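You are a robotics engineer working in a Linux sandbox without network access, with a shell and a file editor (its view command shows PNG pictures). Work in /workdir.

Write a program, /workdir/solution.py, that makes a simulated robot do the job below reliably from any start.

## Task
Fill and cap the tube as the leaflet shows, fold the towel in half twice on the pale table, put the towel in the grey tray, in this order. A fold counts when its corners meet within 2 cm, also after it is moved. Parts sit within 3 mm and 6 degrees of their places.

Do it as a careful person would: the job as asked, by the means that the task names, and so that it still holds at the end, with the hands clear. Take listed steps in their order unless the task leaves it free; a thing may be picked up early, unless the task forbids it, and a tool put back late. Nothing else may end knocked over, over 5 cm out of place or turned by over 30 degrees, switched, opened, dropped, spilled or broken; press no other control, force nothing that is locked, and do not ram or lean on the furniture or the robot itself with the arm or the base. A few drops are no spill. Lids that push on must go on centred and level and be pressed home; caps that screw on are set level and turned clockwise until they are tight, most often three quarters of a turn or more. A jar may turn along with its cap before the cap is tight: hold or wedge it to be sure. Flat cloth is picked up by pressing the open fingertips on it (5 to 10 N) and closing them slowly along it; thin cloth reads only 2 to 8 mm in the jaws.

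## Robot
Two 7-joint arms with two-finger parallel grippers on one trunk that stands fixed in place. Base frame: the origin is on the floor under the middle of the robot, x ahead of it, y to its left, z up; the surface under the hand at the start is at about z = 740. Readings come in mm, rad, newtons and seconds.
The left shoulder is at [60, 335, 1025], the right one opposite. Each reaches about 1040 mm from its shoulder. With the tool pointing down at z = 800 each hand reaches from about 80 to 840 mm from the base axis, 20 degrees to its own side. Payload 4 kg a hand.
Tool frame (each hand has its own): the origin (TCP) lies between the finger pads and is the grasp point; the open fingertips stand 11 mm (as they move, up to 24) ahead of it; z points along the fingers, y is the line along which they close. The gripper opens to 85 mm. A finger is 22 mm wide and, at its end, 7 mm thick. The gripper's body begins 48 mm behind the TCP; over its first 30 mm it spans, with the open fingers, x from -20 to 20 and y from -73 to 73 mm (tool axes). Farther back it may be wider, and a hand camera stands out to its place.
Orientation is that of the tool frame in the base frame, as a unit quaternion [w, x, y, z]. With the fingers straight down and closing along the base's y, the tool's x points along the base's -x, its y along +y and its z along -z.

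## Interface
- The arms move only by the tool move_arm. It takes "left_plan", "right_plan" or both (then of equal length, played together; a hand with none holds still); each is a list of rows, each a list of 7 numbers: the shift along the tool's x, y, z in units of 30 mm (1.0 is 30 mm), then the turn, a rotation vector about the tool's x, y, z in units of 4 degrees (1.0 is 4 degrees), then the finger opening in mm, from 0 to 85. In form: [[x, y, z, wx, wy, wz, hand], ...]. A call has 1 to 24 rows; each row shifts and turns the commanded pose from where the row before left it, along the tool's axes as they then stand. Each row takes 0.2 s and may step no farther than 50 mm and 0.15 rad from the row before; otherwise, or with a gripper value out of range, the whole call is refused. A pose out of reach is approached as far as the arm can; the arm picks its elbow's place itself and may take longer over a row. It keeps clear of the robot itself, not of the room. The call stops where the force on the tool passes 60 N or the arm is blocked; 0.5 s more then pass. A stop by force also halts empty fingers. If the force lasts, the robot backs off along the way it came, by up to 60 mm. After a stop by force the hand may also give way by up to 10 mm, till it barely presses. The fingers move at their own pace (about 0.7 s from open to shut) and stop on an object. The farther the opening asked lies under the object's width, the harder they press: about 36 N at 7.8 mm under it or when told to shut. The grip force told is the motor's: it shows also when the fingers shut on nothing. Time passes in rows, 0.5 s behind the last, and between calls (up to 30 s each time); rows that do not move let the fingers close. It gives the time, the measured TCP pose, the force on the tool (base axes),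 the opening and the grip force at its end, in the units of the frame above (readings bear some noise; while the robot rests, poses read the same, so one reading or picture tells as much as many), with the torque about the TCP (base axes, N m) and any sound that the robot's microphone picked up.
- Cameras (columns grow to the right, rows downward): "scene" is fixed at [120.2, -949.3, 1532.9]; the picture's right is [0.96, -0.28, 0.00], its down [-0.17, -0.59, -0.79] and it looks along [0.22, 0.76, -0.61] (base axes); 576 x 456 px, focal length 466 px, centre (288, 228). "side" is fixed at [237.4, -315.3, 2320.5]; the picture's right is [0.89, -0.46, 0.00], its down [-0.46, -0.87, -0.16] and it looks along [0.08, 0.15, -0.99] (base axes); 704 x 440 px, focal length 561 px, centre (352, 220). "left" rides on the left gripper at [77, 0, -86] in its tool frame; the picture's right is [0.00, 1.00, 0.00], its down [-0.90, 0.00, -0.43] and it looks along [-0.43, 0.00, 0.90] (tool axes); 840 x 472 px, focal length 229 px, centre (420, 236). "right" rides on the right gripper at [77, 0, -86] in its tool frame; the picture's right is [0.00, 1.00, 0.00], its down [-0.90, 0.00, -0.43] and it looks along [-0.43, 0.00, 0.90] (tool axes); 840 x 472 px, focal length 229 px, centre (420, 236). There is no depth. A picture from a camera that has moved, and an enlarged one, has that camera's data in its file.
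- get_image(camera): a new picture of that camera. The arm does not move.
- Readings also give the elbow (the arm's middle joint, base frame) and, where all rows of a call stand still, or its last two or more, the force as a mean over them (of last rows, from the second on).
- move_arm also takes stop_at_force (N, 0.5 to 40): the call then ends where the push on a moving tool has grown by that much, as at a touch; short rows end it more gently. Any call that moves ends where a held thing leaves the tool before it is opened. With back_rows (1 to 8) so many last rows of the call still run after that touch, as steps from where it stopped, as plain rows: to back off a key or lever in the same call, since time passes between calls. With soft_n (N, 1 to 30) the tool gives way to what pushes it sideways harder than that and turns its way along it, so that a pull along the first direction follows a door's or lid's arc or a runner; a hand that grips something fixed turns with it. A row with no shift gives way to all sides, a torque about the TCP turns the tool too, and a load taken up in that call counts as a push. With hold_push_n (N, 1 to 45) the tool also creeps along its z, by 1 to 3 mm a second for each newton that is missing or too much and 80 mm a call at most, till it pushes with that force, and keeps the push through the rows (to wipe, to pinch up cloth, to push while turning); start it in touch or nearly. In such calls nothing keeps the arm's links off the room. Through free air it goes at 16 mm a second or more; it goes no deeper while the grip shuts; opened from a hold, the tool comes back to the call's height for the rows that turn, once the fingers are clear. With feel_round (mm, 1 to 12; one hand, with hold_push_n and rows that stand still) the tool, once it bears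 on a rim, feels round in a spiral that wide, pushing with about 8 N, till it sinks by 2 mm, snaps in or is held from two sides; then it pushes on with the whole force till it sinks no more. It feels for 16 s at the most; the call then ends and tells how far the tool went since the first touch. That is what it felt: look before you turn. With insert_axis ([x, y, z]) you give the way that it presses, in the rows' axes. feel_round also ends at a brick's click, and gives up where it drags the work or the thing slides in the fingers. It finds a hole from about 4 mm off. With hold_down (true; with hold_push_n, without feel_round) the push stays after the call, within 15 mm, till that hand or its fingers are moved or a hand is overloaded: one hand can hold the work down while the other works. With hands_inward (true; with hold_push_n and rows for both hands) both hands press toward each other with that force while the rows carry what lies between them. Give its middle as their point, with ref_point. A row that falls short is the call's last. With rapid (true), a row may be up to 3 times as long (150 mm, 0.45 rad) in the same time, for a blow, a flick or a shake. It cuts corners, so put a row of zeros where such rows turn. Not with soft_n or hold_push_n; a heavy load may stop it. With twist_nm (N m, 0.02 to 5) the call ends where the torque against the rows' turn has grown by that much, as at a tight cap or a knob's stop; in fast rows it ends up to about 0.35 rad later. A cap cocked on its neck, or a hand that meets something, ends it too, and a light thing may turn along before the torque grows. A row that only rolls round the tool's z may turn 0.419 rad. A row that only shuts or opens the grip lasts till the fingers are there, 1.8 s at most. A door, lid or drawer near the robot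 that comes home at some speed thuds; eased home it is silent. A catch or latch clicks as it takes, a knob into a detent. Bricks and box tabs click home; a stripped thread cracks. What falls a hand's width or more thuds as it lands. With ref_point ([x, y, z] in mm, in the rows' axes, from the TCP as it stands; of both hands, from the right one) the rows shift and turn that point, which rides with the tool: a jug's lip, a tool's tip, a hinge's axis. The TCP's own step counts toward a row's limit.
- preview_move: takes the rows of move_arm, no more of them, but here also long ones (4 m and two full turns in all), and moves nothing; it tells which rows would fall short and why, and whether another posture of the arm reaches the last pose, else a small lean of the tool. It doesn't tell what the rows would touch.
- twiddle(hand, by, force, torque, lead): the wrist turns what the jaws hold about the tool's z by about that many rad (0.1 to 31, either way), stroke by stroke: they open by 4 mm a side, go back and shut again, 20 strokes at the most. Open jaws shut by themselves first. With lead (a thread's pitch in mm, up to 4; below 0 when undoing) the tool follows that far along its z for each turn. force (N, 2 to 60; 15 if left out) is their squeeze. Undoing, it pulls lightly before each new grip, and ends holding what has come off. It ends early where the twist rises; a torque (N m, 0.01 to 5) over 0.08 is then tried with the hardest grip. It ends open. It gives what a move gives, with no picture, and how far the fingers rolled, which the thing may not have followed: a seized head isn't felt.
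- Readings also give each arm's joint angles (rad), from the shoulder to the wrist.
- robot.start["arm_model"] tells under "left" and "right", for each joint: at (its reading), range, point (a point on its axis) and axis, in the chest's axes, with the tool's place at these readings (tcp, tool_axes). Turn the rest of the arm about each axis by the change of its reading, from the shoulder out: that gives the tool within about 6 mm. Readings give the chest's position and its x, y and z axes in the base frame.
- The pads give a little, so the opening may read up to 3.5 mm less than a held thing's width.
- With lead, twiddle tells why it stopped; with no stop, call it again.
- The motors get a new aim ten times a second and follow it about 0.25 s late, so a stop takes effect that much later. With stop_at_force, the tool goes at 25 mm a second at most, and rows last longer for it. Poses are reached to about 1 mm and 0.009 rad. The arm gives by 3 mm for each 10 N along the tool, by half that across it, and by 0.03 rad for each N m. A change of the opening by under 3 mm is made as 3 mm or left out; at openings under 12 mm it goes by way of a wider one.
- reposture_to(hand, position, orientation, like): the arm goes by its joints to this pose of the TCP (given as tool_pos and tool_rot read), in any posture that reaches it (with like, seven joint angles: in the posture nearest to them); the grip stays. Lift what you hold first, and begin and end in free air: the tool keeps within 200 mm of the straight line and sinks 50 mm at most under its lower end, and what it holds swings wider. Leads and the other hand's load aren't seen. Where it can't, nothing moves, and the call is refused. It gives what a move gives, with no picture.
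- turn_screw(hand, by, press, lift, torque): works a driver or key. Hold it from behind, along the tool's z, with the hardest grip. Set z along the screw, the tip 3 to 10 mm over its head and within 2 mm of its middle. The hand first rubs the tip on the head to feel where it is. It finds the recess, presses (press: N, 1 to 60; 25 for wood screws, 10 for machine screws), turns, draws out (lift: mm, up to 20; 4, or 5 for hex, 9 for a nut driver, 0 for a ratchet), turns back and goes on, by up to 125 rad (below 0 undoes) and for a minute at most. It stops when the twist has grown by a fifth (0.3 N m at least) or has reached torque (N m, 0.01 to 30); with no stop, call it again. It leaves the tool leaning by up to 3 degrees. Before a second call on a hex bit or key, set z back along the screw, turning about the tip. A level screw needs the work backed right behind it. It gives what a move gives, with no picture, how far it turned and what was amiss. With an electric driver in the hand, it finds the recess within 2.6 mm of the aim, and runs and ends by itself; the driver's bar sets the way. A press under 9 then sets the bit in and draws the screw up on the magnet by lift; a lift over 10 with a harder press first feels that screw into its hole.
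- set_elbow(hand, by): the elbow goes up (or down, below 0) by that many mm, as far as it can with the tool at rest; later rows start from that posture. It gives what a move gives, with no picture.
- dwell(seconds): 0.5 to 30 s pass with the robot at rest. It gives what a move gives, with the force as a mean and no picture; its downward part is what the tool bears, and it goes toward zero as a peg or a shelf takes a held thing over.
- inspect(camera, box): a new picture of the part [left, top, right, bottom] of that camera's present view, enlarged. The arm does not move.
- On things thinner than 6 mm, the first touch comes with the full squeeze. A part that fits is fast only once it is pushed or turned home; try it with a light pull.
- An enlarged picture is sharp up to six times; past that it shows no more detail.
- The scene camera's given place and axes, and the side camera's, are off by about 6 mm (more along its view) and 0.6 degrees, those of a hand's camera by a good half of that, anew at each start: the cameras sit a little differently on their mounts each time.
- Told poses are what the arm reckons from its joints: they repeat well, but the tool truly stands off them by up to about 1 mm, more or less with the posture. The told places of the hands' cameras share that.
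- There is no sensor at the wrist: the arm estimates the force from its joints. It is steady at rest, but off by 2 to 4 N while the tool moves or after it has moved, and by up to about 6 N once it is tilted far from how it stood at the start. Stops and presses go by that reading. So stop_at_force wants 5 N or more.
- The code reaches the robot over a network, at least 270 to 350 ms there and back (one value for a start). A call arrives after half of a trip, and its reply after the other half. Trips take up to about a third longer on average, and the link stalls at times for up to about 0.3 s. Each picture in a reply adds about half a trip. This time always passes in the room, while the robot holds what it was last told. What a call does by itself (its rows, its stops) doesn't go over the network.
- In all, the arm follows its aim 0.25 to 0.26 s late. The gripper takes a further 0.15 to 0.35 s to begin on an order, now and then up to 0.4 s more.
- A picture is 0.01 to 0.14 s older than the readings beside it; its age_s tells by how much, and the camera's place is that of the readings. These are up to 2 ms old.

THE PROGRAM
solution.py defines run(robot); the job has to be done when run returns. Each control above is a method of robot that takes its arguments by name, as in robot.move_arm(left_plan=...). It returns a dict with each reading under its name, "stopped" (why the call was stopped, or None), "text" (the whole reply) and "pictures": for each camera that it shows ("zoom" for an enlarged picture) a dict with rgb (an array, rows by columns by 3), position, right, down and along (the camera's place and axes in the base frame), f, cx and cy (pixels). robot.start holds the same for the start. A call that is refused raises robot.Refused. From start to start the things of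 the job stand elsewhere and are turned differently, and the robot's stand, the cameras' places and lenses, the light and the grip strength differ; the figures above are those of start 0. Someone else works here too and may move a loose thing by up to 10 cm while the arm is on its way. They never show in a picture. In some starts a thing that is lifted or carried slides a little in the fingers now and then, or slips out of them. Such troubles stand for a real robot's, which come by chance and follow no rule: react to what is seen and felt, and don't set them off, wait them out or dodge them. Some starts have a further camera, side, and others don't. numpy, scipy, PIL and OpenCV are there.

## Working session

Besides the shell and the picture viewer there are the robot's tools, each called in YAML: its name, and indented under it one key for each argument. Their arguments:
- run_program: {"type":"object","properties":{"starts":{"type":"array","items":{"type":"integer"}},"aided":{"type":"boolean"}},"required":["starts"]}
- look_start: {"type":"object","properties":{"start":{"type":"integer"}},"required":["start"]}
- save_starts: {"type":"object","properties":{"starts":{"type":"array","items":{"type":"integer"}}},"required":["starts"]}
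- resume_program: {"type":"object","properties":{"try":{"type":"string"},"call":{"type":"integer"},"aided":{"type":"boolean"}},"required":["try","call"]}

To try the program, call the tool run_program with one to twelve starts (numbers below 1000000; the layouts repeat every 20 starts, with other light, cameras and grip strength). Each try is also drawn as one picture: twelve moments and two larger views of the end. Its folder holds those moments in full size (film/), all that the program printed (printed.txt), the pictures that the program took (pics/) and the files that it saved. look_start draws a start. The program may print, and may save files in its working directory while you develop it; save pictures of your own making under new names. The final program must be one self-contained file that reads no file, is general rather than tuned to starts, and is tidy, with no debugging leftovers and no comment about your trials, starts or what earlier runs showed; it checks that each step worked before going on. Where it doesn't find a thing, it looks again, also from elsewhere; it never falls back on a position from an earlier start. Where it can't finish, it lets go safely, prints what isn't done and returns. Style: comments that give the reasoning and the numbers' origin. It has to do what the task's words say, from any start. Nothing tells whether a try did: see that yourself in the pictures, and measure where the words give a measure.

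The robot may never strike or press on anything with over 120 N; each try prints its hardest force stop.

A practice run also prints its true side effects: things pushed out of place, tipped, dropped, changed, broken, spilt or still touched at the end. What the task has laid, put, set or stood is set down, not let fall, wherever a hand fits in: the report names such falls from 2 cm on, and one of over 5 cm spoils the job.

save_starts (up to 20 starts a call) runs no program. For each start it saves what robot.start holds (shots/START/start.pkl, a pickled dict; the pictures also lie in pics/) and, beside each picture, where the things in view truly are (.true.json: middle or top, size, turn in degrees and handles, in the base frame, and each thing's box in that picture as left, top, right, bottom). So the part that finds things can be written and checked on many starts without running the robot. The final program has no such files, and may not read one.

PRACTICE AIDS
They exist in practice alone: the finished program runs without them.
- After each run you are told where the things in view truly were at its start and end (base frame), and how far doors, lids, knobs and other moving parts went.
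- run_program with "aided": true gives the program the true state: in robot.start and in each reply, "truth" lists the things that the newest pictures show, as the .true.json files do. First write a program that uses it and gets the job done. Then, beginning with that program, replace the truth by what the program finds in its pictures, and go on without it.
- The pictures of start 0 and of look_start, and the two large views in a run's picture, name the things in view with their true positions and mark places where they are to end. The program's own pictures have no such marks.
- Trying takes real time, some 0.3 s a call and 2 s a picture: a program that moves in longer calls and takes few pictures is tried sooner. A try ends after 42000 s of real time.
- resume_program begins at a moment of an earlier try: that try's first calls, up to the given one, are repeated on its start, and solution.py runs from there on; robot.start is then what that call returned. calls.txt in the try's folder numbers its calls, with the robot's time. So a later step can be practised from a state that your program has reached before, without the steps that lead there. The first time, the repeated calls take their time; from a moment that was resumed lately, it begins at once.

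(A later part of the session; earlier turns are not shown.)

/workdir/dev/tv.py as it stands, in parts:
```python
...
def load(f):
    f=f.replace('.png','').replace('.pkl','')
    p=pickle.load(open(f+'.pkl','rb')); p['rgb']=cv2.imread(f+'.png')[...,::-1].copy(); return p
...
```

```bash
cd /workdir && cat src/f_cloth.py src/zdev.py dev/xbase.py dev/x14.py
```

```text
# ---------------------------------------------------------------- the towel in pictures

WORK_LOW, WORK_HIGH = np.array([100, -760]), np.array([800, 330])  # where the towel is looked for
CLOTH = TABLE + 3  # the middle of one layer


def left_of(v):
    return np.array([-v[1], v[0]])


class Outline:
    """The towel's outline on the level z, anticlockwise, a point to each millimetre."""

    def __init__(self, view, z=CLOTH):
        teal = view.plan(view.teal, z, WORK_LOW, WORK_HIGH, 0) > 0.3
        teal = cv2.morphologyEx(np.uint8(teal), cv2.MORPH_CLOSE, np.ones((5, 5)))
        contours = cv2.findContours(teal, cv2.RETR_EXTERNAL, cv2.CHAIN_APPROX_NONE)[0]
        points = max(contours, key=cv2.contourArea, default=np.zeros((3, 1, 2)))[:, 0, ::-1] + WORK_LOW
        self.area = cv2.contourArea(np.float32(points), True)
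        if self.area < 0:
            points, self.area = points[::-1], -self.area
        points = ndimage.gaussian_filter1d(np.float64(points), 1.5, axis=0, mode="wrap")
        points = np.vstack([points, points[:1]])
        run = np.r_[0, np.cumsum(np.linalg.norm(np.diff(points, axis=0), axis=1))]
        self.points = np.column_stack([np.interp(np.arange(run[-1] + 0.01), run, c) for c in points.T])

    def angles(self, reach):
        """The inner angle at each point, between the points `reach` mm before and behind it."""
        a, b = (np.roll(self.points, shift, 0) - self.points for shift in (-reach, reach))
        return np.degrees(np.arctan2(a[:, 0] * b[:, 1] - a[:, 1] * b[:, 0], (a * b).sum(1))) % 360

    @cached_property
    def tips(self):
        sharp = (self.angles(15) + self.angles(40)) / 2
        found = np.flatnonzero((sharp == ndimage.minimum_filter1d(sharp, 41, mode="wrap")) & (sharp < 135))
        return [Tip(np.roll(self.points, -i, 0)) for i in found]

    def tip_near(self, spot, within=np.inf):
        near = [tip for tip in self.tips if length(tip.p - spot[:2]) < within]
        return min(near, key=lambda tip: length(tip.p - spot[:2]), default=None)


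class Tip:
    """A point of the outline that juts out. edges are the ways in which the outline leaves it,
    the second one anticlockwise of the first, and runs tell how far it follows each of them."""

    def __init__(self, points):
        self.p, self.edges, self.runs, feet = points[0], [], [], []
        for side in (points[:len(points) // 2], points[:len(points) // 2:-1]):
            near = side[8:60] if len(side) > 20 else side
            edge = np.linalg.svd(near - near.mean(axis=0))[2][0]
            self.edges.append(edge * np.sign(edge @ (near[-1] - self.p)))
            feet.append(near.mean(axis=0))
            astray = abs((side - feet[-1]) @ left_of(edge)) > 3 + 0.06 * np.arange(len(side))
            self.runs.append(int(np.argmax(np.r_[astray[8:], True])) + 8)
        self.angle = (heading(self.edges[1]) - heading(self.edges[0])) % 360
        self.inward = toward(heading(self.edges[0]) + self.angle / 2)
        # A corner that lies single and flat is square, and blur only rounds it a little.
        self.clean = 72 < self.angle < 112 and min(self.runs) > 55
        if self.clean:
            crossing = feet[0] + self.edges[0] * np.linalg.solve(np.transpose(self.edges), feet[1] - feet[0])[0]
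            self.clean = length(crossing - self.p) < 9
            self.p = crossing if self.clean else self.p


TRAY_HALF, TRAY_RIM = np.array([160.0, 105.0]), TABLE + 30


def find_tray(view):
    """The dark grey rectangle of the tray's rim, or None. The robot's stand is grey too and
    may adjoin it in the picture, so a rectangle of the right size is placed first."""
    red, green, blue = np.moveaxis(view.plan(view.logs, TRAY_RIM, WORK_LOW, WORK_HIGH), -1, 0)
    teal = view.plan(view.teal, TRAY_RIM, WORK_LOW, WORK_HIGH) > 0.3
    wood = np.nanpercentile(blue - red, 25)
    grey = np.float32((blue - red > wood + 0.25) & (blue - red < wood + 1.0) & (green > 3.2) & ~teal)
    cells = np.mgrid[-180:181:4, -180:181:4].transpose(1, 2, 0)
    best = 0, None, None
    for angle in range(-45, 46, 3):
        out = (abs(cells @ np.transpose([toward(angle), toward(angle + 90)])) - TRAY_HALF).max(axis=-1)
        inside, around = (-30 < out) & (out < 0), (0 < out) & (out < 16)
        score = cv2.filter2D(grey[::4, ::4], -1, np.float32(inside / inside.sum() - around / around.sum()),
                             borderType=cv2.BORDER_CONSTANT)
        best = max(best, (score.max(), 4 * np.array(np.unravel_index(score.argmax(), score.shape)), angle), key=lambda b: b[0])
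    if best[0] < 0.6:
        return None
    cells = np.argwhere(ndimage.binary_opening(grey, iterations=2))
    out = (abs((cells - best[1]) @ np.transpose([toward(best[2]), toward(best[2] + 90)])) - TRAY_HALF).max(axis=-1)
    return Box(cells[out < 9] + WORK_LOW)


def rising_line(view, channel, near, far, faint):
    """The straight line across the towel's place, between two values of x, beyond which a channel
    is higher than before it. Returns a point on it and its normal, or None if there is none."""
    low, high = np.array([near - 120, -260]), np.array([far + 120, 40])
    towel = ndimage.binary_dilation(view.plan(view.teal, TABLE, low, high) > 0.2, iterations=6)
    plan = np.where(towel, np.nan, view.plan(channel, TABLE, low, high))
    x, y = np.mgrid[near - 30:far + 30, low[1]:high[1]:3]
    best = 0.55, None
    for slope in np.arange(-0.5, 0.51, 0.02):
        rows = plan[np.int32(x + slope * (y + 110)) - low[0], y - low[1]]
        before, beyond = (np.mean([np.roll(rows, side * d, 0) for d in (2, 4, 6, 9)], axis=0) for side in (1, -1))
        step = (beyond - before)[30:-30] / faint
        # The cap lets a whole faint line beat a bold stretch; the rest finds the line's middle.
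        score = np.nansum(np.clip(step, -1, 1) + np.clip(step, 0, 4) / 20, axis=1) / np.maximum(np.isfinite(step).sum(axis=1), 50)
        if score.max() > best[0]:
            best = score.max(), (np.array([near + score.argmax(), -110.0]), unit([1, -slope]))
    return best[1]

# ================= dev wrapper
import pickle, traceback, time
class Rec:
    def __init__(s, robot):
        s.r=robot; s.start=robot.start; s.log=[]; s.n=0; s.last=robot.start; s.truth=robot.start.get('truth',[]); s.Refused=robot.Refused; s.f=open('log.txt','w'); s.t0=time.time()
    def __getattr__(s,name):
        def call(**kw):
            r=getattr(s.r,name)(**kw); s.n+=1
            if 'time_s' in r: s.last=r
            s.truth=r.get('truth',s.truth)
            s.log.append((name,kw,{k:v for k,v in r.items() if k!='pictures'}))
            for cam,p in (r.get('pictures') or {}).items():
                nm='%03d_%s'%(s.n,cam if cam!='zoom' else kw['camera']+'z'); cv2.imwrite(nm+'.png',p['rgb'][...,::-1])
                pickle.dump(dict({k:v for k,v in p.items() if k!='rgb'},truth=s.truth,state={k:v for k,v in s.last.items() if k not in('pictures','truth','text')}),open(nm+'.pkl','wb'))
            extra=[l for l in r.get('text','').split('\n') if l and not l.startswith(('left_','right_','chest','time_s','left joints','right joints'))] if name in('move_arm','reposture_to','set_elbow') else []
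            if extra: print('   #%d'%s.n,' / '.join(e[:170] for e in extra),file=s.f,flush=True)
            return r
        return call
def fmt(a):
    if isinstance(a,Part):
        nm,h={'Shuttle':('practice shuttle',42.5),'HeldShuttle':('practice shuttle',42.5),'Tube':('clear tube',89.5),'Cap':('pull cap',13.5)}[type(a).__name__]
        c=a.foot+h*a.axis; T=[t for t in REC.truth if t['name']==nm]; o='%s t%.1f'%(c.round(1),a.tilt)+(' seen%s'%a.shares.round(1) if hasattr(a,'shares') else '')
        if T:
            t=min(T,key=lambda t:length(c-t['centre'])); o+=' ERR %s t%d'%((c-t['centre']).round(1),t['tilt'])
        return o
    if isinstance(a,(np.ndarray,float)): return str(np.round(a,1))
    if isinstance(a,str) and 'time_s' in a: return ''
    return str(a)
def note(*a):
    try: _note(*a)
    except Exception as e: print('noteerr',repr(e),a,file=REC.f,flush=True)
def _note(*a):
    L=REC.last; o='#%d t%.0f '%(REC.n,L['time_s'])+' '.join(map(fmt,a))
    if a[0] in('inserted','end','touch','felt','hooked','drawn','levelled','push','eased','open','LOST','tube down','tube gripped'):
        T=[t for t in REC.truth if t['name']=='clear tube']
        o+=' tcp%s F%s w%s'%(L['left_tool_pos'],L['left_force'],L['left_grip_width'])
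        if T:
            c=np.array(T[0]['centre']); o+=' tube%s t%d'%(c.astype(int),T[0]['tilt'])
            o+=''.join(' %s%s t%d'%(t['name'][:2],(np.array(t['centre'])-[c[0],c[1],0]).astype(int),t['tilt']) for t in REC.truth if t['name'] in(('practice shuttle','pull cap') if a[0] in('inserted','end','LOST') else ('pull cap',)) and (a[0]=='LOST' or length((t['centre']-c)[:2])<30))
    print(o,file=REC.f,flush=True)
def run(robot):
    global REC
    REC=Rec(robot)
    try: job(REC)
    except Exception as e:
        print('EXC',repr(e)); traceback.print_exc(file=REC.f)
    finally: pickle.dump(REC.log,open('log.pkl','wb')); REC.f.flush()
# ---- shared by cloth experiments
def thing(n): return next((t for t in REC.truth if t['name']==n),None)
def corners(): return np.array(thing('towel')['own_corners'])
def say(*a): print('#%d t%.0f'%(REC.n,REC.last['time_s']),*[np.round(x).astype(int).tolist() if isinstance(x,np.ndarray) else (round(x,1) if isinstance(x,float) else x) for x in a],file=REC.f,flush=True)
def rep(tag): say(tag,corners(),thing('towel')['lies_open'])
def tstr(t): return '%s a%d r%s%s'%(t.p.round().astype(int).tolist(),t.angle,t.runs,' CLEAN' if t.clean else '')
def yaw_for(hand,y,near):
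    lo,hi=(5,300) if hand=='left' else (-300,-5)
    return min((v for v in y+180*np.arange(-4,5) if lo<=v<=hi),key=lambda v:abs(v-near))
def spy(box_at,half=90,cam='scene'):
    v=View(REC.start['pictures'][cam]); u=v.pixels(box_at); r=half*v.f/length(box_at-v.eye)
    REC.inspect(camera=cam,box=[int(max(0,u[0]-r)),int(max(0,u[1]-r*.8)),int(min(v.rgb.shape[1],u[0]+r)),int(min(v.rgb.shape[0],u[1]+r*.8))])
def mv(arms,ways,step=45,**kw):
    for i in range(3):
        if arms.move(ways,step,**kw): return True
        if 'left the tool' not in (arms.now['stopped'] or ''): break
        ways={h:(w[-1] if isinstance(w,list) else w) for h,w in ways.items()}
    say('SHORT',arms.now['stopped']); return False
def pinch(arms,spots,op,force=6,stepw=12,z0=TABLE):
    z=z0+finger_reach(op)
    for h in spots: arms.opening[h]=op
    mv(arms,{h:[p.but(z=z+35),p.but(z=z+12),p.but(z=z+4)] for h,p in spots.items()},30)
    seq=[op]+list(np.arange(op-stepw,11,-stepw))+[0]
    for i in range(3):
        arms.fingers(list(spots),seq,hold_push_n=force)
        w=max(arms.width(h) for h in spots)
        if w<13 or arms.now[max(spots,key=arms.width)+'_gripper_force']>15: break
        say('early',w); seq=[s for s in seq if s<w-3]
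def take_taco(arms,h,tip,near):
    for att in range(3):
        spot=lambda: Pose(at(tip.p+tip.inward*(25+5*att),850),yaw_for(h,heading(tip.inward),near))
        arms.opening[h]=70
        mv(arms,{h:[spot().but(z=max(850,min(arms.pose(h).p[2],1000))),spot()]})
        tip=Outline(arms.look(h)).tip_near(tip.p,40) or tip
        pinch(arms,{h:spot()},70,5,16)
        w=arms.width(h); mv(arms,{h:spot().but(z=830)},25)
        C=corners(); k=np.argmin(np.linalg.norm(C[:,:2]-tip.p,axis=1))
        say('taco',h,tstr(tip),'c%d'%k,w,arms.width(h),C[k]-arms.pose(h).p)
        if arms.width(h)>1.2: return k
    raise Failed('pinch')
def let_go(arms,hands,op=50):
    arms.fingers(hands,[op]); mv(arms,{h:arms.pose(h).but(by=(0,0,90)) for h in hands},30)
PARK=Pose([380,330,1090],40)
def diag(arms):
    m=np.array(thing('towel')['centre']); tube=thing('clear tube')['centre']
    yb=min(thing('shuttle board')['centre'][1]-105,tube[1]-45); yt=thing('grey tray')['top'][1]+110
    say('yb',yb,'yt',yt,'tube',tube)
    mv(arms,{'left':PARK,'right':Pose([m[0]+60,m[1],1030],-5)})
    o=Outline(arms.look('right'),750); a=o.angles(40)+o.angles(80)
    tip=min(o.tips,key=lambda t:a[np.argmin(np.linalg.norm(o.points-t.p,axis=1))])
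    A=take_taco(arms,'right',tip,-70); P=arms.pose('right'); yh=min(yb-110,0); xm=370
    mv(arms,{'right':[P.but(z=950),Pose([xm,yh,1290],-70,(20,18))]}); rep('hang')
    mv(arms,{'right':[Pose([xm,yh-10,1240],-70,(12,15)),Pose([xm,yh-130,1100],-70,(0,10)),Pose([xm,yh-340,1020],-70,(0,0))]},40)
    mv(arms,{'left':Pose([xm+70,yh-20,1030],10)}); rep('tail')
    B=take_taco(arms,'left',max(Outline(arms.look('left')).tips,key=lambda t:t.p[1]),70)
    L,R=arms.pose('left'),arms.pose('right'); yl=min(yb-30,tube[1]-140)
    def pair(x,z,d): return Pose([x,yl-(465-d)/2,z],80),Pose([x,yl-(465+d)/2,z],-80)
    def both(W,s): return mv(arms,{'left':[w[0] for w in W],'right':[w[1] for w in W]},s)
    both([(L.but(z=950),R.but(by=[0,30,10])),pair(480,1060,430),pair(490,1060,465)],40); rep('diag'); arms.look('scene')
    both([pair(510,1020,465),pair(440,900,460),pair(320,815,455)],30); rep('laid')
    return A,B,yb,yt,yl
tube_job=job
VARS=[(60,45,6),(60,66,6),(72,55,6),(45,35,6),(45,54,8),(32,42,8),(50,25,6),(60,45,10)]
def job(robot):
    g=int(robot.start['left_tool_pos'][0]*10)%4
    if g!=1: return tube_job(robot)
    arms=Arms(robot); A,B,yb,yt,yl=diag(arms)
    mv(arms,{h:arms.pose(h).but(z=790,by=(0,-15 if h=='left' else 15,0)) for h in HANDS})
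    let_go(arms,HANDS)
    mv(arms,{'right':[arms.pose('right').but(z=1000),Pose([330,-520,1080],-60)],'left':[arms.pose('left').but(z=1000),Pose([400,yl-170,1030],135)]})
    o=Outline(arms.look('left')); C=corners(); say([tstr(t) for t in o.tips])
    k=max((k for k in range(4) if k not in(A,B)),key=lambda k:min(o.tip_near(C[k]).runs)-3*length(o.tip_near(C[k]).p-C[k,:2])+(C[k,1]>-190)*100)
    tip=o.tip_near(C[k]); first=int(robot.start['left_tool_pos'][1]*10)%8
    for n in range(9):
        op,din,F=VARS[(first+n)%8]
        def frame(tip):
            # d: closing line (into the cloth), s: sideways into the cloth; camera on the -s side
            j=min((0,1),key=lambda j:abs((heading(-tip.edges[j])+45+180)%360-180)); s=tip.edges[j]; d=left_of(s)*(1 if j==0 else -1); return d,s
        d,s=frame(tip); yaw=heading(s)%360; arms.opening['left']=op
        mv(arms,{'left':Pose(at(tip.p+20*d+15*s,850),yaw)})
        C=corners(); tip=Outline(arms.look('left')).tip_near(C[k]); d,s=frame(tip); yaw=heading(s)%360
        c0=C[k,:2] if length(tip.p-C[k,:2])<15 else tip.p
        spot=Pose(at(c0+(din-op/2)*d+15*s,850),yaw); rel=lambda p:np.array([(corners()[k]-p)[:2]@d,(corners()[k]-p)[:2]@s,corners()[k][2]-743])
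        say('TRIAL',n,(op,din,F),tstr(tip),'err',tip.p-C[k,:2],'z',C[k,2])
        pinch(arms,{'left':spot},op,F); P=arms.pose('left'); w=arms.width('left'); r1=rel(P.p); gf=arms.now['left_gripper_force']
        REC.inspect(camera='left',box=[320,190,520,340])
        last=n==8; up=P.but(by=at(-12*d,70)) if not last else P.but(by=at(70*d,90))
        mv(arms,{'left':up},20); w2=arms.width('left'); r2=rel(arms.pose('left').p); REC.inspect(camera='left',box=[270,130,570,355]); spy(up.p-[0,0,40])
        dn=P.but(by=at(-22*d,0),z=768) if not last else P.but(by=at(150*d,0),z=775)
        mv(arms,{'left':dn},15); r3=rel(dn.p); arms.fingers(['left'],[40]); mv(arms,{'left':dn.but(z=850)},25)
        say('   w',w,gf,'z',P.p[2],r1,'lift',w2,r2,'down',r3,'free',rel(dn.p)); tip.p=corners()[k,:2]
    arms.look('left')
```

View /workdir/start0/pics/000_scene.png

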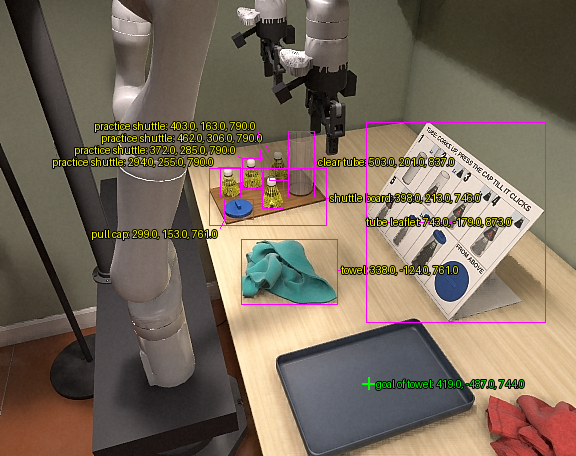

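```bash
cd /workdir && cat runs/014_start3/log.txt | cut -c1-260 | head -70; ls runs/014_start3 | head -80; cat dev/tv.py dev/mont.py; python3 -c "
import json
print(json.dumps(json.load(open('shots/0/pics/000_side.true.json'))['things'])[:3000])"
```

```text
#0 t0 yb 82.0 yt -400.0 tube [545.0, 127.0, 837.0]
#7 t21 taco right [540, -235] a48 r[99, 126] c3 4.5 4.5 [8, -10, -6]
#8 t25 hang [[308, 55, 873], [409, 32, 776], [363, -9, 1058], [376, -38, 1283]] 0.1
#10 t31 tail [[240, -160, 743], [464, -20, 754], [382, -286, 795], [374, -379, 1014]] 0.3
#16 t48 taco left [467, -19] a49 r[195, 8] c1 5.1 4.8 [9, 13, 0]
#17 t51 diag [[431, -118, 822], [491, 2, 1059], [513, -276, 938], [492, -490, 1054]] 0.3
#19 t55 laid [[447, -117, 746], [324, -3, 814], [416, -284, 773], [321, -485, 810]] 0.4
#24 t63 ['[314, -485] a62 r[65, 89]', '[353, -452] a199 r[8, 59]', '[444, -120] a161 r[8, 8]', '[410, -55] a115 r[144, 67]', '[287, -24] a78 r[152, 147] CLEAN']
#26 t66 TRIAL 0 (45, 35, 6) [446, -117] a154 r[8, 8] err [-1, 0] z 744.0
#35 t84    w 6.7 8.0 z 773.1 [-21, -17, -1] lift 4.8 [-20, -22, 0] down [-12, -22, -1] free [2, -19, 0]
#37 t86 TRIAL 1 (45, 54, 8) [459, -58] a132 r[57, 86] err [2, 61] z 743.0
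#46 t102    w 6.7 18.9 z 771.2 [-1, -58, 1] lift 6.4 [-4, -42, 2] down [6, -38, 0] free [19, -36, 0]
#48 t103 TRIAL 2 (32, 42, 8) [478, -54] a152 r[81, 8] err [25, 41] z 743.0
#57 t117    w 8.0 13.8 z 770.6 [15, -27, -1] lift 7.0 [3, -21, 2] down [15, -18, -2] free [27, -19, 0]
#59 t118 TRIAL 3 (50, 25, 6) [499, -42] a121 r[82, 101] err [39, 39] z 743.0
#68 t134    w 3.5 21.8 z 770.1 [45, -14, 0] lift 3.2 [50, -29, 2] down [59, -29, 0] free [60, -29, 0]
#70 t135 TRIAL 4 (60, 45, 10) [523, -31] a121 r[76, 312] err [40, 50] z 743.0
#79 t151    w 8.0 20.3 z 770.1 [37, -20, 0] lift 6.4 [36, -36, 2] down [44, -32, 0] free [54, -32, 0]
#81 t152 TRIAL 5 (60, 45, 6) [490, 60] a34 r[71, 95] err [-14, 140] z 743.0
#90 t174    w 5.1 6.2 z 767.4 [-12, 124, 0] lift 4.8 [0, 125, 0] down [10, 123, 0] free [10, 123, 0]
#92 t175 TRIAL 6 (60, 66, 6) [556, -8] a116 r[100, 348] err [51, 71] z 743.0
#101 t196    w 13.1 21.2 z 770.7 [34, -25, 0] lift 10.2 [18, -3, 1] down [26, 2, -2] free [41, 3, 0]
#103 t197 TRIAL 7 (72, 55, 6) [570, -18] a127 r[153, 315] err [65, 20] z 743.0
#112 t213    w 9.9 21.1 z 770.8 [16, 3, -2] lift 9.6 [-4, 11, 3] down [9, 19, -2] free [22, 20, 0]
#114 t215 TRIAL 8 (45, 35, 6) [511, 74] a204 r[82, 8] err [-25, 76] z 743.0
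#123 t237    w 4.5 22.4 z 784.8 [63, 3, 0] lift 4.5 [-5, 3, 0] down [-88, 3, 0] free [-90, 4, 0]
002_right.pkl
002_right.png
004_right.pkl
004_right.png
011_left.pkl
011_left.png
013_left.pkl
013_left.png
018_scene.pkl
018_scene.png
024_left.pkl
024_left.png
026_left.pkl
026_left.png
029_leftz.pkl
029_leftz.png
031_leftz.pkl
031_leftz.png
032_scenez.pkl
032_scenez.png
037_left.pkl
037_left.png
040_leftz.pkl
040_leftz.png
042_leftz.pkl
042_leftz.png
043_scenez.pkl
043_scenez.png
048_left.pkl
048_left.png
051_leftz.pkl
051_leftz.png
053_leftz.pkl
053_leftz.png
054_scenez.pkl
054_scenez.png
059_left.pkl
059_left.png
062_leftz.pkl
062_leftz.png
064_leftz.pkl
064_leftz.png
065_scenez.pkl
065_scenez.png
070_left.pkl
070_left.png
073_leftz.pkl
073_leftz.png
075_leftz.pkl
075_leftz.png
076_scenez.pkl
076_scenez.png
081_left.pkl
081_left.png
084_leftz.pkl
084_leftz.png
086_leftz.pkl
086_leftz.png
087_scenez.pkl
087_scenez.png
092_left.pkl
092_left.png
095_leftz.pkl
095_leftz.png
097_leftz.pkl
097_leftz.png
098_scenez.pkl
098_scenez.png
103_left.pkl
103_left.png
106_leftz.pkl
106_leftz.png
108_leftz.pkl
108_leftz.png
109_scenez.pkl
109_scenez.png
114_left.pkl
114_left.png
117_leftz.pkl
117_leftz.png
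import sys,glob,pickle,json
exec(open('/workdir/src/a_geom.py').read()+open('/workdir/src/b_view.py').read()+open('/workdir/src/c_parts.py').read())
def load(f):
    f=f.replace('.png','').replace('.pkl','')
    p=pickle.load(open(f+'.pkl','rb')); p['rgb']=cv2.imread(f+'.png')[...,::-1].copy(); return p
def draw(view,rings,k=2):
    im=cv2.resize(view.rgb,None,fx=k,fy=k,interpolation=cv2.INTER_CUBIC)
    for r in rings:
        if r.view is view:
            for u in view.pixels(r.points)*k: cv2.circle(im,(int(u[0]),int(u[1])),1,(255,0,255),-1)
    return im
import sys
from PIL import Image, ImageDraw
# usage: mont.py out cols scale files...
out,cols,scale=sys.argv[1],int(sys.argv[2]),float(sys.argv[3]); fs=sys.argv[4:]
ims=[]
for f in fs:
    rot=f.endswith('@'); f=f.rstrip('@')
    im=Image.open(f).convert('RGB')
    if rot: im=im.rotate(180)
    im=im.resize((int(im.width*scale),int(im.height*scale)),Image.LANCZOS)
    ImageDraw.Draw(im).text((4,4),'/'.join(f.split('/')[-3:]).replace('/pics','').replace('.png',''),fill=(255,0,255),font_size=13); ims.append(im)
w=max(i.width for i in ims);h=max(i.height for i in ims)
M=Image.new('RGB',(w*cols,h*((len(ims)+cols-1)//cols)))
for j,im in enumerate(ims): M.paste(im,((j%cols)*w,(j//cols)*h))
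M.save(out)
[{"name": "clear tube", "centre": [503.0, 201.0, 837.0], "size": [75.0, 75.0, 179.0], "yaw": -99.0, "tilt": 0, "foot_top_z": [748.0, 927.0], "box": [341, 76, 369, 126]}, {"name": "practice shuttle", "centre": [294.0, 255.0, 790.0], "size": [63.0, 60.0, 85.0], "yaw": 95.0, "tilt": 0, "foot_top_z": [748.0, 833.0], "box": [272, 116, 294, 139]}, {"name": "practice shuttle", "centre": [372.0, 285.0, 790.0], "size": [63.0, 60.0, 85.0], "yaw": -165.0, "tilt": 0, "foot_top_z": [748.0, 833.0], "box": [291, 95, 313, 119]}, {"name": "practice shuttle", "centre": [462.0, 306.0, 790.0], "size": [63.0, 60.0, 85.0], "yaw": -138.0, "tilt": 0, "foot_top_z": [748.0, 833.0], "box": [316, 77, 331, 100]}, {"name": "practice shuttle", "centre": [403.0, 163.0, 790.0], "size": [63.0, 60.0, 85.0], "yaw": 95.0, "tilt": 0, "foot_top_z": [748.0, 833.0], "box": [319, 127, 341, 150]}, {"name": "pull cap", "centre": [299.0, 153.0, 761.0], "size": [82.0, 82.0, 27.0], "yaw": 95.0, "tilt": 0, "foot_top_z": [748.0, 775.0], "box": [285, 144, 314, 172]}, {"name": "towel", "centre": [338.0, -124.0, 761.0], "corners": [[274.0, -55.0, 752.0], [237.0, -187.0, 753.0], [440.0, -260.0, 754.0], [388.0, -33.0, 751.0]], "top_z": 800.0, "own_corners": [[247.0, -118.0, 743.0], [323.0, -68.0, 743.0], [306.0, -39.0, 774.0], [440.0, -260.0, 754.0]], "lies_open": 0.25, "box": [324, 200, 411, 274]}, {"name": "pale table", "top": [615.0, -125.0, 740.0], "size": [1330.0, 830.0], "yaw": -90.0}, {"name": "grey tray", "top": [419.0, -487.0, 744.0], "size": [200.0, 310.0], "yaw": 91.0}, {"name": "shuttle board", "centre": [398.0, 213.0, 746.0], "size": [190.0, 310.0, 12.0], "yaw": -85.0, "tilt": 0, "foot_top_z": [740.0, 752.0], "box": [259, 73, 384, 181]}, {"name": "tube leaflet", "centre": [743.0, -179.0, 873.0], "size":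 [420.0, 193.0, 265.0], "yaw": -89.0, "tilt": 0, "foot_top_z": [740.0, 1005.0], "box": [426, 83, 582, 270]}]
```

```bash
cd /workdir && grep -A1 -E "TRIAL" runs/014_start4/log.txt | cut -c1-170 | grep -v '^--' | head -40; ls runs/014_start4/*_left.png | tr '\n' ' '; python3 dev/mont.py /tmp/m.png 2 0.9 $(ls runs/014_start4/*_left.png | sed -n '3p;4p;6p;$p')
```

```text
#26 t60 TRIAL 0 (50, 25, 6) [476, -137] a90 r[309, 109] CLEAN err [-2, -1] z 743.0
   #30 stopped in row 3 (left hand): the held thing left the tool; the commanded pose is now the measured one
#38 t75 TRIAL 1 (60, 45, 10) [482, -127] a90 r[316, 125] CLEAN err [-4, -3] z 743.0
#47 t93    w 6.3 10.7 z 767.0 [-1, -12, 0] lift 4.5 [-2, -12, 63] down [-2, -12, 1] free [-26, -21, 0]
#49 t94 TRIAL 2 (60, 45, 6) [505, -102] a96 r[275, 162] CLEAN err [-5, 2] z 743.0
#58 t112    w 5.9 9.7 z 767.4 [-2, -14, 1] lift 4.5 [-1, -13, 67] down [-1, -13, 2] free [-31, -20, 0]
#60 t114 TRIAL 3 (60, 66, 6) [530, -76] a96 r[282, 217] CLEAN err [-5, 1] z 743.0
#69 t132    w 5.9 13.6 z 767.8 [-12, -17, -2] lift 4.9 [-6, -3, 47] down [-17, -2, -1] free [-55, -14, 0]
#71 t134 TRIAL 4 (72, 55, 6) [552, -48] a90 r[291, 260] CLEAN err [-2, -6] z 743.0
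#80 t152    w 5.9 8.5 z 767.4 [-2, -14, 1] lift 4.5 [-1, -14, 66] down [-1, -14, 3] free [-26, -20, 0]
#82 t154 TRIAL 5 (45, 35, 6) [567, -19] a94 r[286, 238] CLEAN err [-2, -2] z 743.0
#91 t168    w 4.5 29.6 z 767.5 [-1, -15, 0] lift 4.5 [-1, -15, 64] down [-1, -15, 1] free [-24, -24, 0]
#93 t169 TRIAL 6 (45, 54, 8) [587, 6] a95 r[271, 301] CLEAN err [-2, -3] z 743.0
#102 t186    w 5.9 11.4 z 767.8 [-19, -9, 0] lift 4.9 [-9, -9, 48] down [-18, -8, -1] free [-43, -15, 0]
#104 t188 TRIAL 7 (32, 42, 8) [602, 33] a87 r[191, 393] CLEAN err [-1, -4] z 743.0
#113 t203    w 3.8 28.7 z 767.4 [-19, -9, 0] lift 3.8 [-11, -3, 46] down [-22, -5, 0] free [-30, -20, 0]
#115 t204 TRIAL 8 (50, 25, 6) [614, 57] a84 r[107, 280] CLEAN err [1, -3] z 743.0
#124 t223    w 6.6 3.6 z 767.6 [-1, -16, 3] lift 2.1 [0, -15, 87] down [1, -16, 12] free [-1, -16, 6]
runs/014_start4/011_left.png runs/014_start4/013_left.png runs/014_start4/024_left.png runs/014_start4/026_left.png runs/014_start4/038_left.png runs/014_start4/049_left.png runs/014_start4/060_left.png runs/014_start4/071_left.png runs/014_start4/082_left.png runs/014_start4/093_left.png runs/014_start4/104_left.png runs/014_start4/115_left.png runs/014_start4/125_left.png 
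```

View /tmp/m.png

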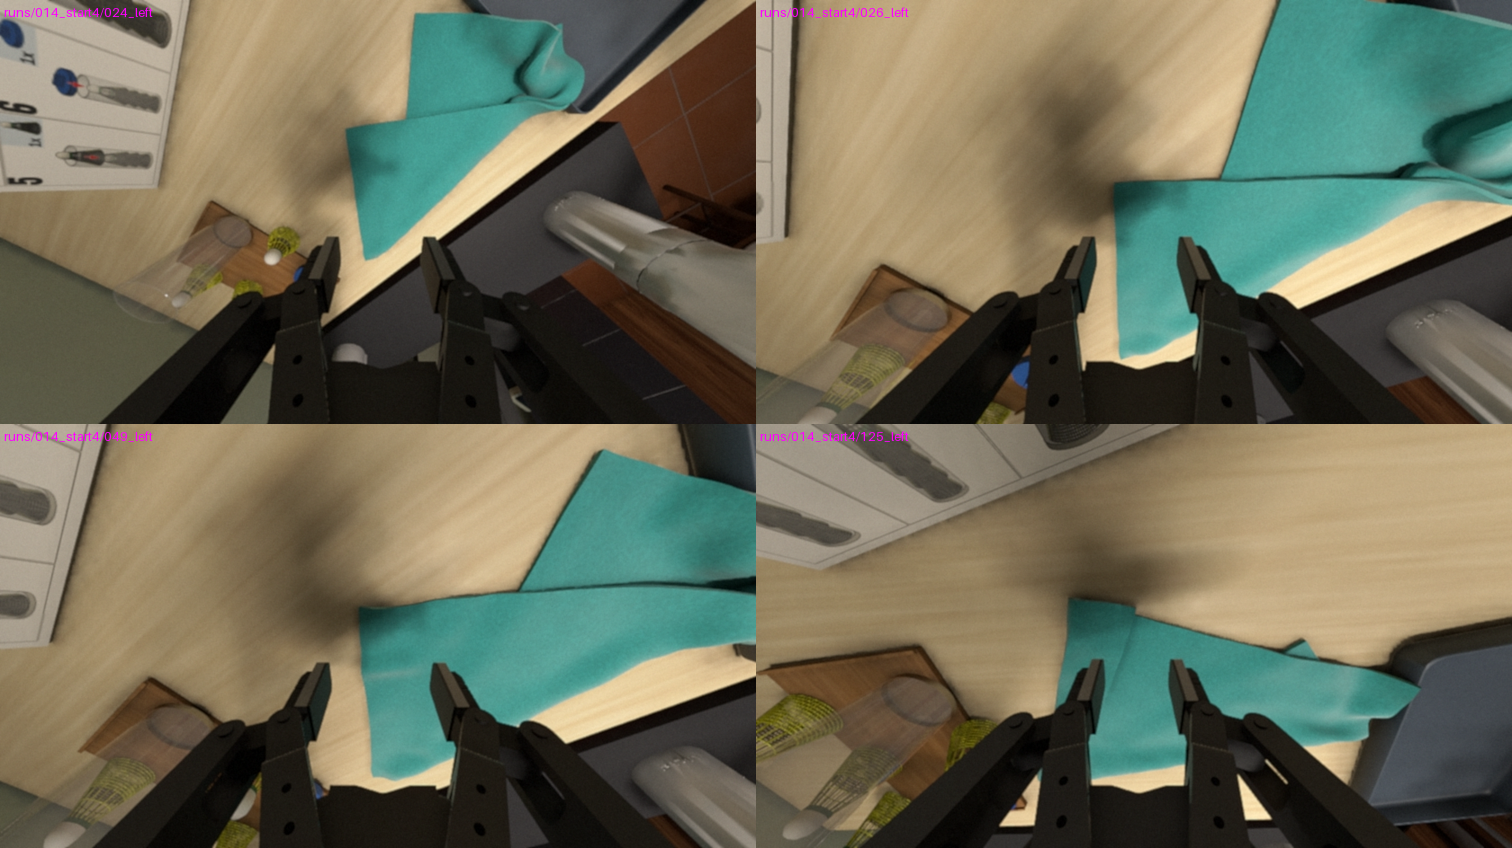

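```bash
cd /workdir && cat > dev/q14.py <<'E'
import json,numpy as np,glob
for s in range(20):
    T={}
    for f in glob.glob(f'shots/{s}/pics/*.true.json'):
        for t in json.load(open(f))['things']: T.setdefault(t['name'],t)
    tu=T['clear tube']['centre']; b=T['shuttle board']; tr=T['grey tray']; lf=T['tube leaflet']; tb=T['pale table']
    def cor(c,size,yaw):
        a=np.radians(yaw); u=np.array([np.cos(a),np.sin(a)]); v=np.array([-u[1],u[0]])
        return np.array([np.array(c[:2])+i*size[0]/2*u+j*size[1]/2*v for i,j in((1,1),(1,-1),(-1,-1),(-1,1))])
    B=cor(b['centre'],b['size'],b['yaw']); R=cor(tr['top'],np.array(tr['size'])+10,tr['yaw']); L=cor(lf['centre'],lf['size'],lf['yaw'])
    Lf=L[np.argsort(L[:,0])[:2]]; Lf=Lf[np.argsort(Lf[:,1])]
    near=tb['top'][0]-tb['size'][1]/2
    print(s,'near',near,'tube',tu[:2],'board ymin %.0f'%B[:,1].min(),'tray',tr['top'][:2],'yaw',tr['yaw'],'ymax %.0f'%R[:,1].max(),'foot',Lf.round().astype(int).tolist(),'towel',T['towel']['centre'][:2],'tip',T['towel']['own_corners'][3][:2],[ (k[:9],v.get('centre',v.get('top'))[:2]) for k,v in T.items() if k not in('clear tube','shuttle board','grey tray','tube leaflet','pale table','towel','practice shuttle','pull cap')])
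E
python3 dev/q14.py
```

```text
0 near 200.0 tube [503.0, 201.0] board ymin 105 tray [419.0, -487.0] yaw 91.0 ymax -379 foot [[650, -391], [643, 29]] towel [338.0, -124.0] tip [440.0, -260.0] []Traceback (most recent call last):
  File "/workdir/dev/q14.py", line 6, in <module>
    tu=T['clear tube']['centre']; b=T['shuttle board']; tr=T['grey tray']; lf=T['tube leaflet']; tb=T['pale table']
                                                                              ~^^^^^^^^^^^^^^^^
KeyError: 'tube leaflet'
```

```bash
cd /workdir && sed -i "s/lf=T\['tube leaflet'\]/lf=T.get('tube leaflet',dict(centre=[0,0],size=[0,0],yaw=0))/; s/tr=T\['grey tray'\]/tr=T.get('grey tray',dict(top=[0,0],size=[0,0],yaw=0))/" dev/q14.py && python3 dev/q14.py
```

```text
0 near 200.0 tube [503.0, 201.0] board ymin 105 tray [419.0, -487.0] yaw 91.0 ymax -379 foot [[650, -391], [643, 29]] towel [338.0, -124.0] tip [440.0, -260.0] []
1 near 200.0 tube [470.0, 105.0] board ymin 117 tray [384.0, -503.0] yaw 90.0 ymax -398 foot [[0, 0], [0, 0]] towel [370.0, -163.0] tip [448.0, -313.0] []
2 near 200.0 tube [493.0, 159.0] board ymin 109 tray [400.0, -482.0] yaw 91.0 ymax -374 foot [[0, 0], [0, 0]] towel [391.0, -144.0] tip [507.0, -269.0] []
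3 near 250.0 tube [545.0, 127.0] board ymin 104 tray [427.0, -510.0] yaw 88.0 ymax -399 foot [[0, 0], [0, 0]] towel [452.0, -79.0] tip [530.0, -229.0] []
4 near 200.0 tube [510.0, 173.0] board ymin 123 tray [403.0, -485.0] yaw 100.0 ymax -354 foot [[0, 0], [0, 0]] towel [412.0, -179.0] tip [518.0, -307.0] []
5 near 250.0 tube [523.0, 196.0] board ymin 139 tray [440.0, -438.0] yaw 97.0 ymax -314 foot [[0, 0], [0, 0]] towel [419.0, -36.0] tip [492.0, -188.0] []
6 near 200.0 tube [522.0, 144.0] board ymin 95 tray [380.0, -477.0] yaw 91.0 ymax -369 foot [[626, -247], [749, 155]] towel [463.0, -125.0] tip [591.0, -231.0] []
7 near 250.0 tube [546.0, 216.0] board ymin 168 tray [473.0, -445.0] yaw 91.0 ymax -337 foot [[0, 0], [0, 0]] towel [477.0, -116.0] tip [619.0, -211.0] []
8 near 250.0 tube [563.0, 223.0] board ymin 173 tray [424.0, -439.0] yaw 94.0 ymax -323 foot [[633, -285], [727, 124]] towel [429.0, -22.0] tip [550.0, -137.0] []
9 near 250.0 tube [529.0, 203.0] board ymin 147 tray [475.0, -448.0] yaw 90.0 ymax -343 foot [[0, 0], [0, 0]] towel [472.0, -60.0] tip [566.0, -194.0] []
10 near 200.0 tube [473.0, 146.0] board ymin 137 tray [387.0, -510.0] yaw 80.0 ymax -379 foot [[0, 0], [0, 0]] towel [412.0, -82.0] tip [520.0, -211.0] []
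11 near 200.0 tube [514.0, 175.0] board ymin 80 tray [398.0, -515.0] yaw 88.0 ymax -404 foot [[602, -417], [602, 3]] towel [435.0, -179.0] tip [559.0, -293.0] []
12 near 200.0 tube [497.0, 153.0] board ymin 127 tray [390.0, -526.0] yaw 88.0 ymax -415 foot [[606, -284], [665, 132]] towel [332.0, -116.0] tip [414.0, -272.0] []
13 near 250.0 tube [543.0, 262.0] board ymin 186 tray [424.0, -471.0] yaw 86.0 ymax -355 foot [[0, 0], [0, 0]] towel [461.0, -49.0] tip [588.0, -160.0] []
14 near 200.0 tube [449.0, 117.0] board ymin 137 tray [387.0, -486.0] yaw 90.0 ymax -381 foot [[629, -300], [549, 113]] towel [480.0, -132.0] tip [597.0, -256.0] []
15 near 200.0 tube [523.0, 136.0] board ymin 105 tray [411.0, -484.0] yaw 83.0 ymax -360 foot [[652, -235], [623, 184]] towel [431.0, -96.0] tip [520.0, -237.0] []
16 near 200.0 tube [504.0, 127.0] board ymin 79 tray [381.0, -509.0] yaw 94.0 ymax -393 foot [[685, -273], [649, 146]] towel [424.0, -147.0] tip [520.0, -284.0] []
17 near 250.0 tube [552.0, 242.0] board ymin 194 tray [451.0, -383.0] yaw 96.0 ymax -262 foot [[0, 0], [0, 0]] towel [487.0, -25.0] tip [626.0, -115.0] []
18 near 200.0 tube [522.0, 161.0] board ymin 116 tray [401.0, -498.0] yaw 88.0 ymax -387 foot [[666, -287], [593, 127]] towel [389.0, -69.0] tip [490.0, -209.0] []
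19 near 200.0 tube [474.0, 179.0] board ymin 129 tray [392.0, -486.0] yaw 75.0 ymax -343 foot [[0, 0], [0, 0]] towel [444.0, -107.0] tip [560.0, -228.0] []
```

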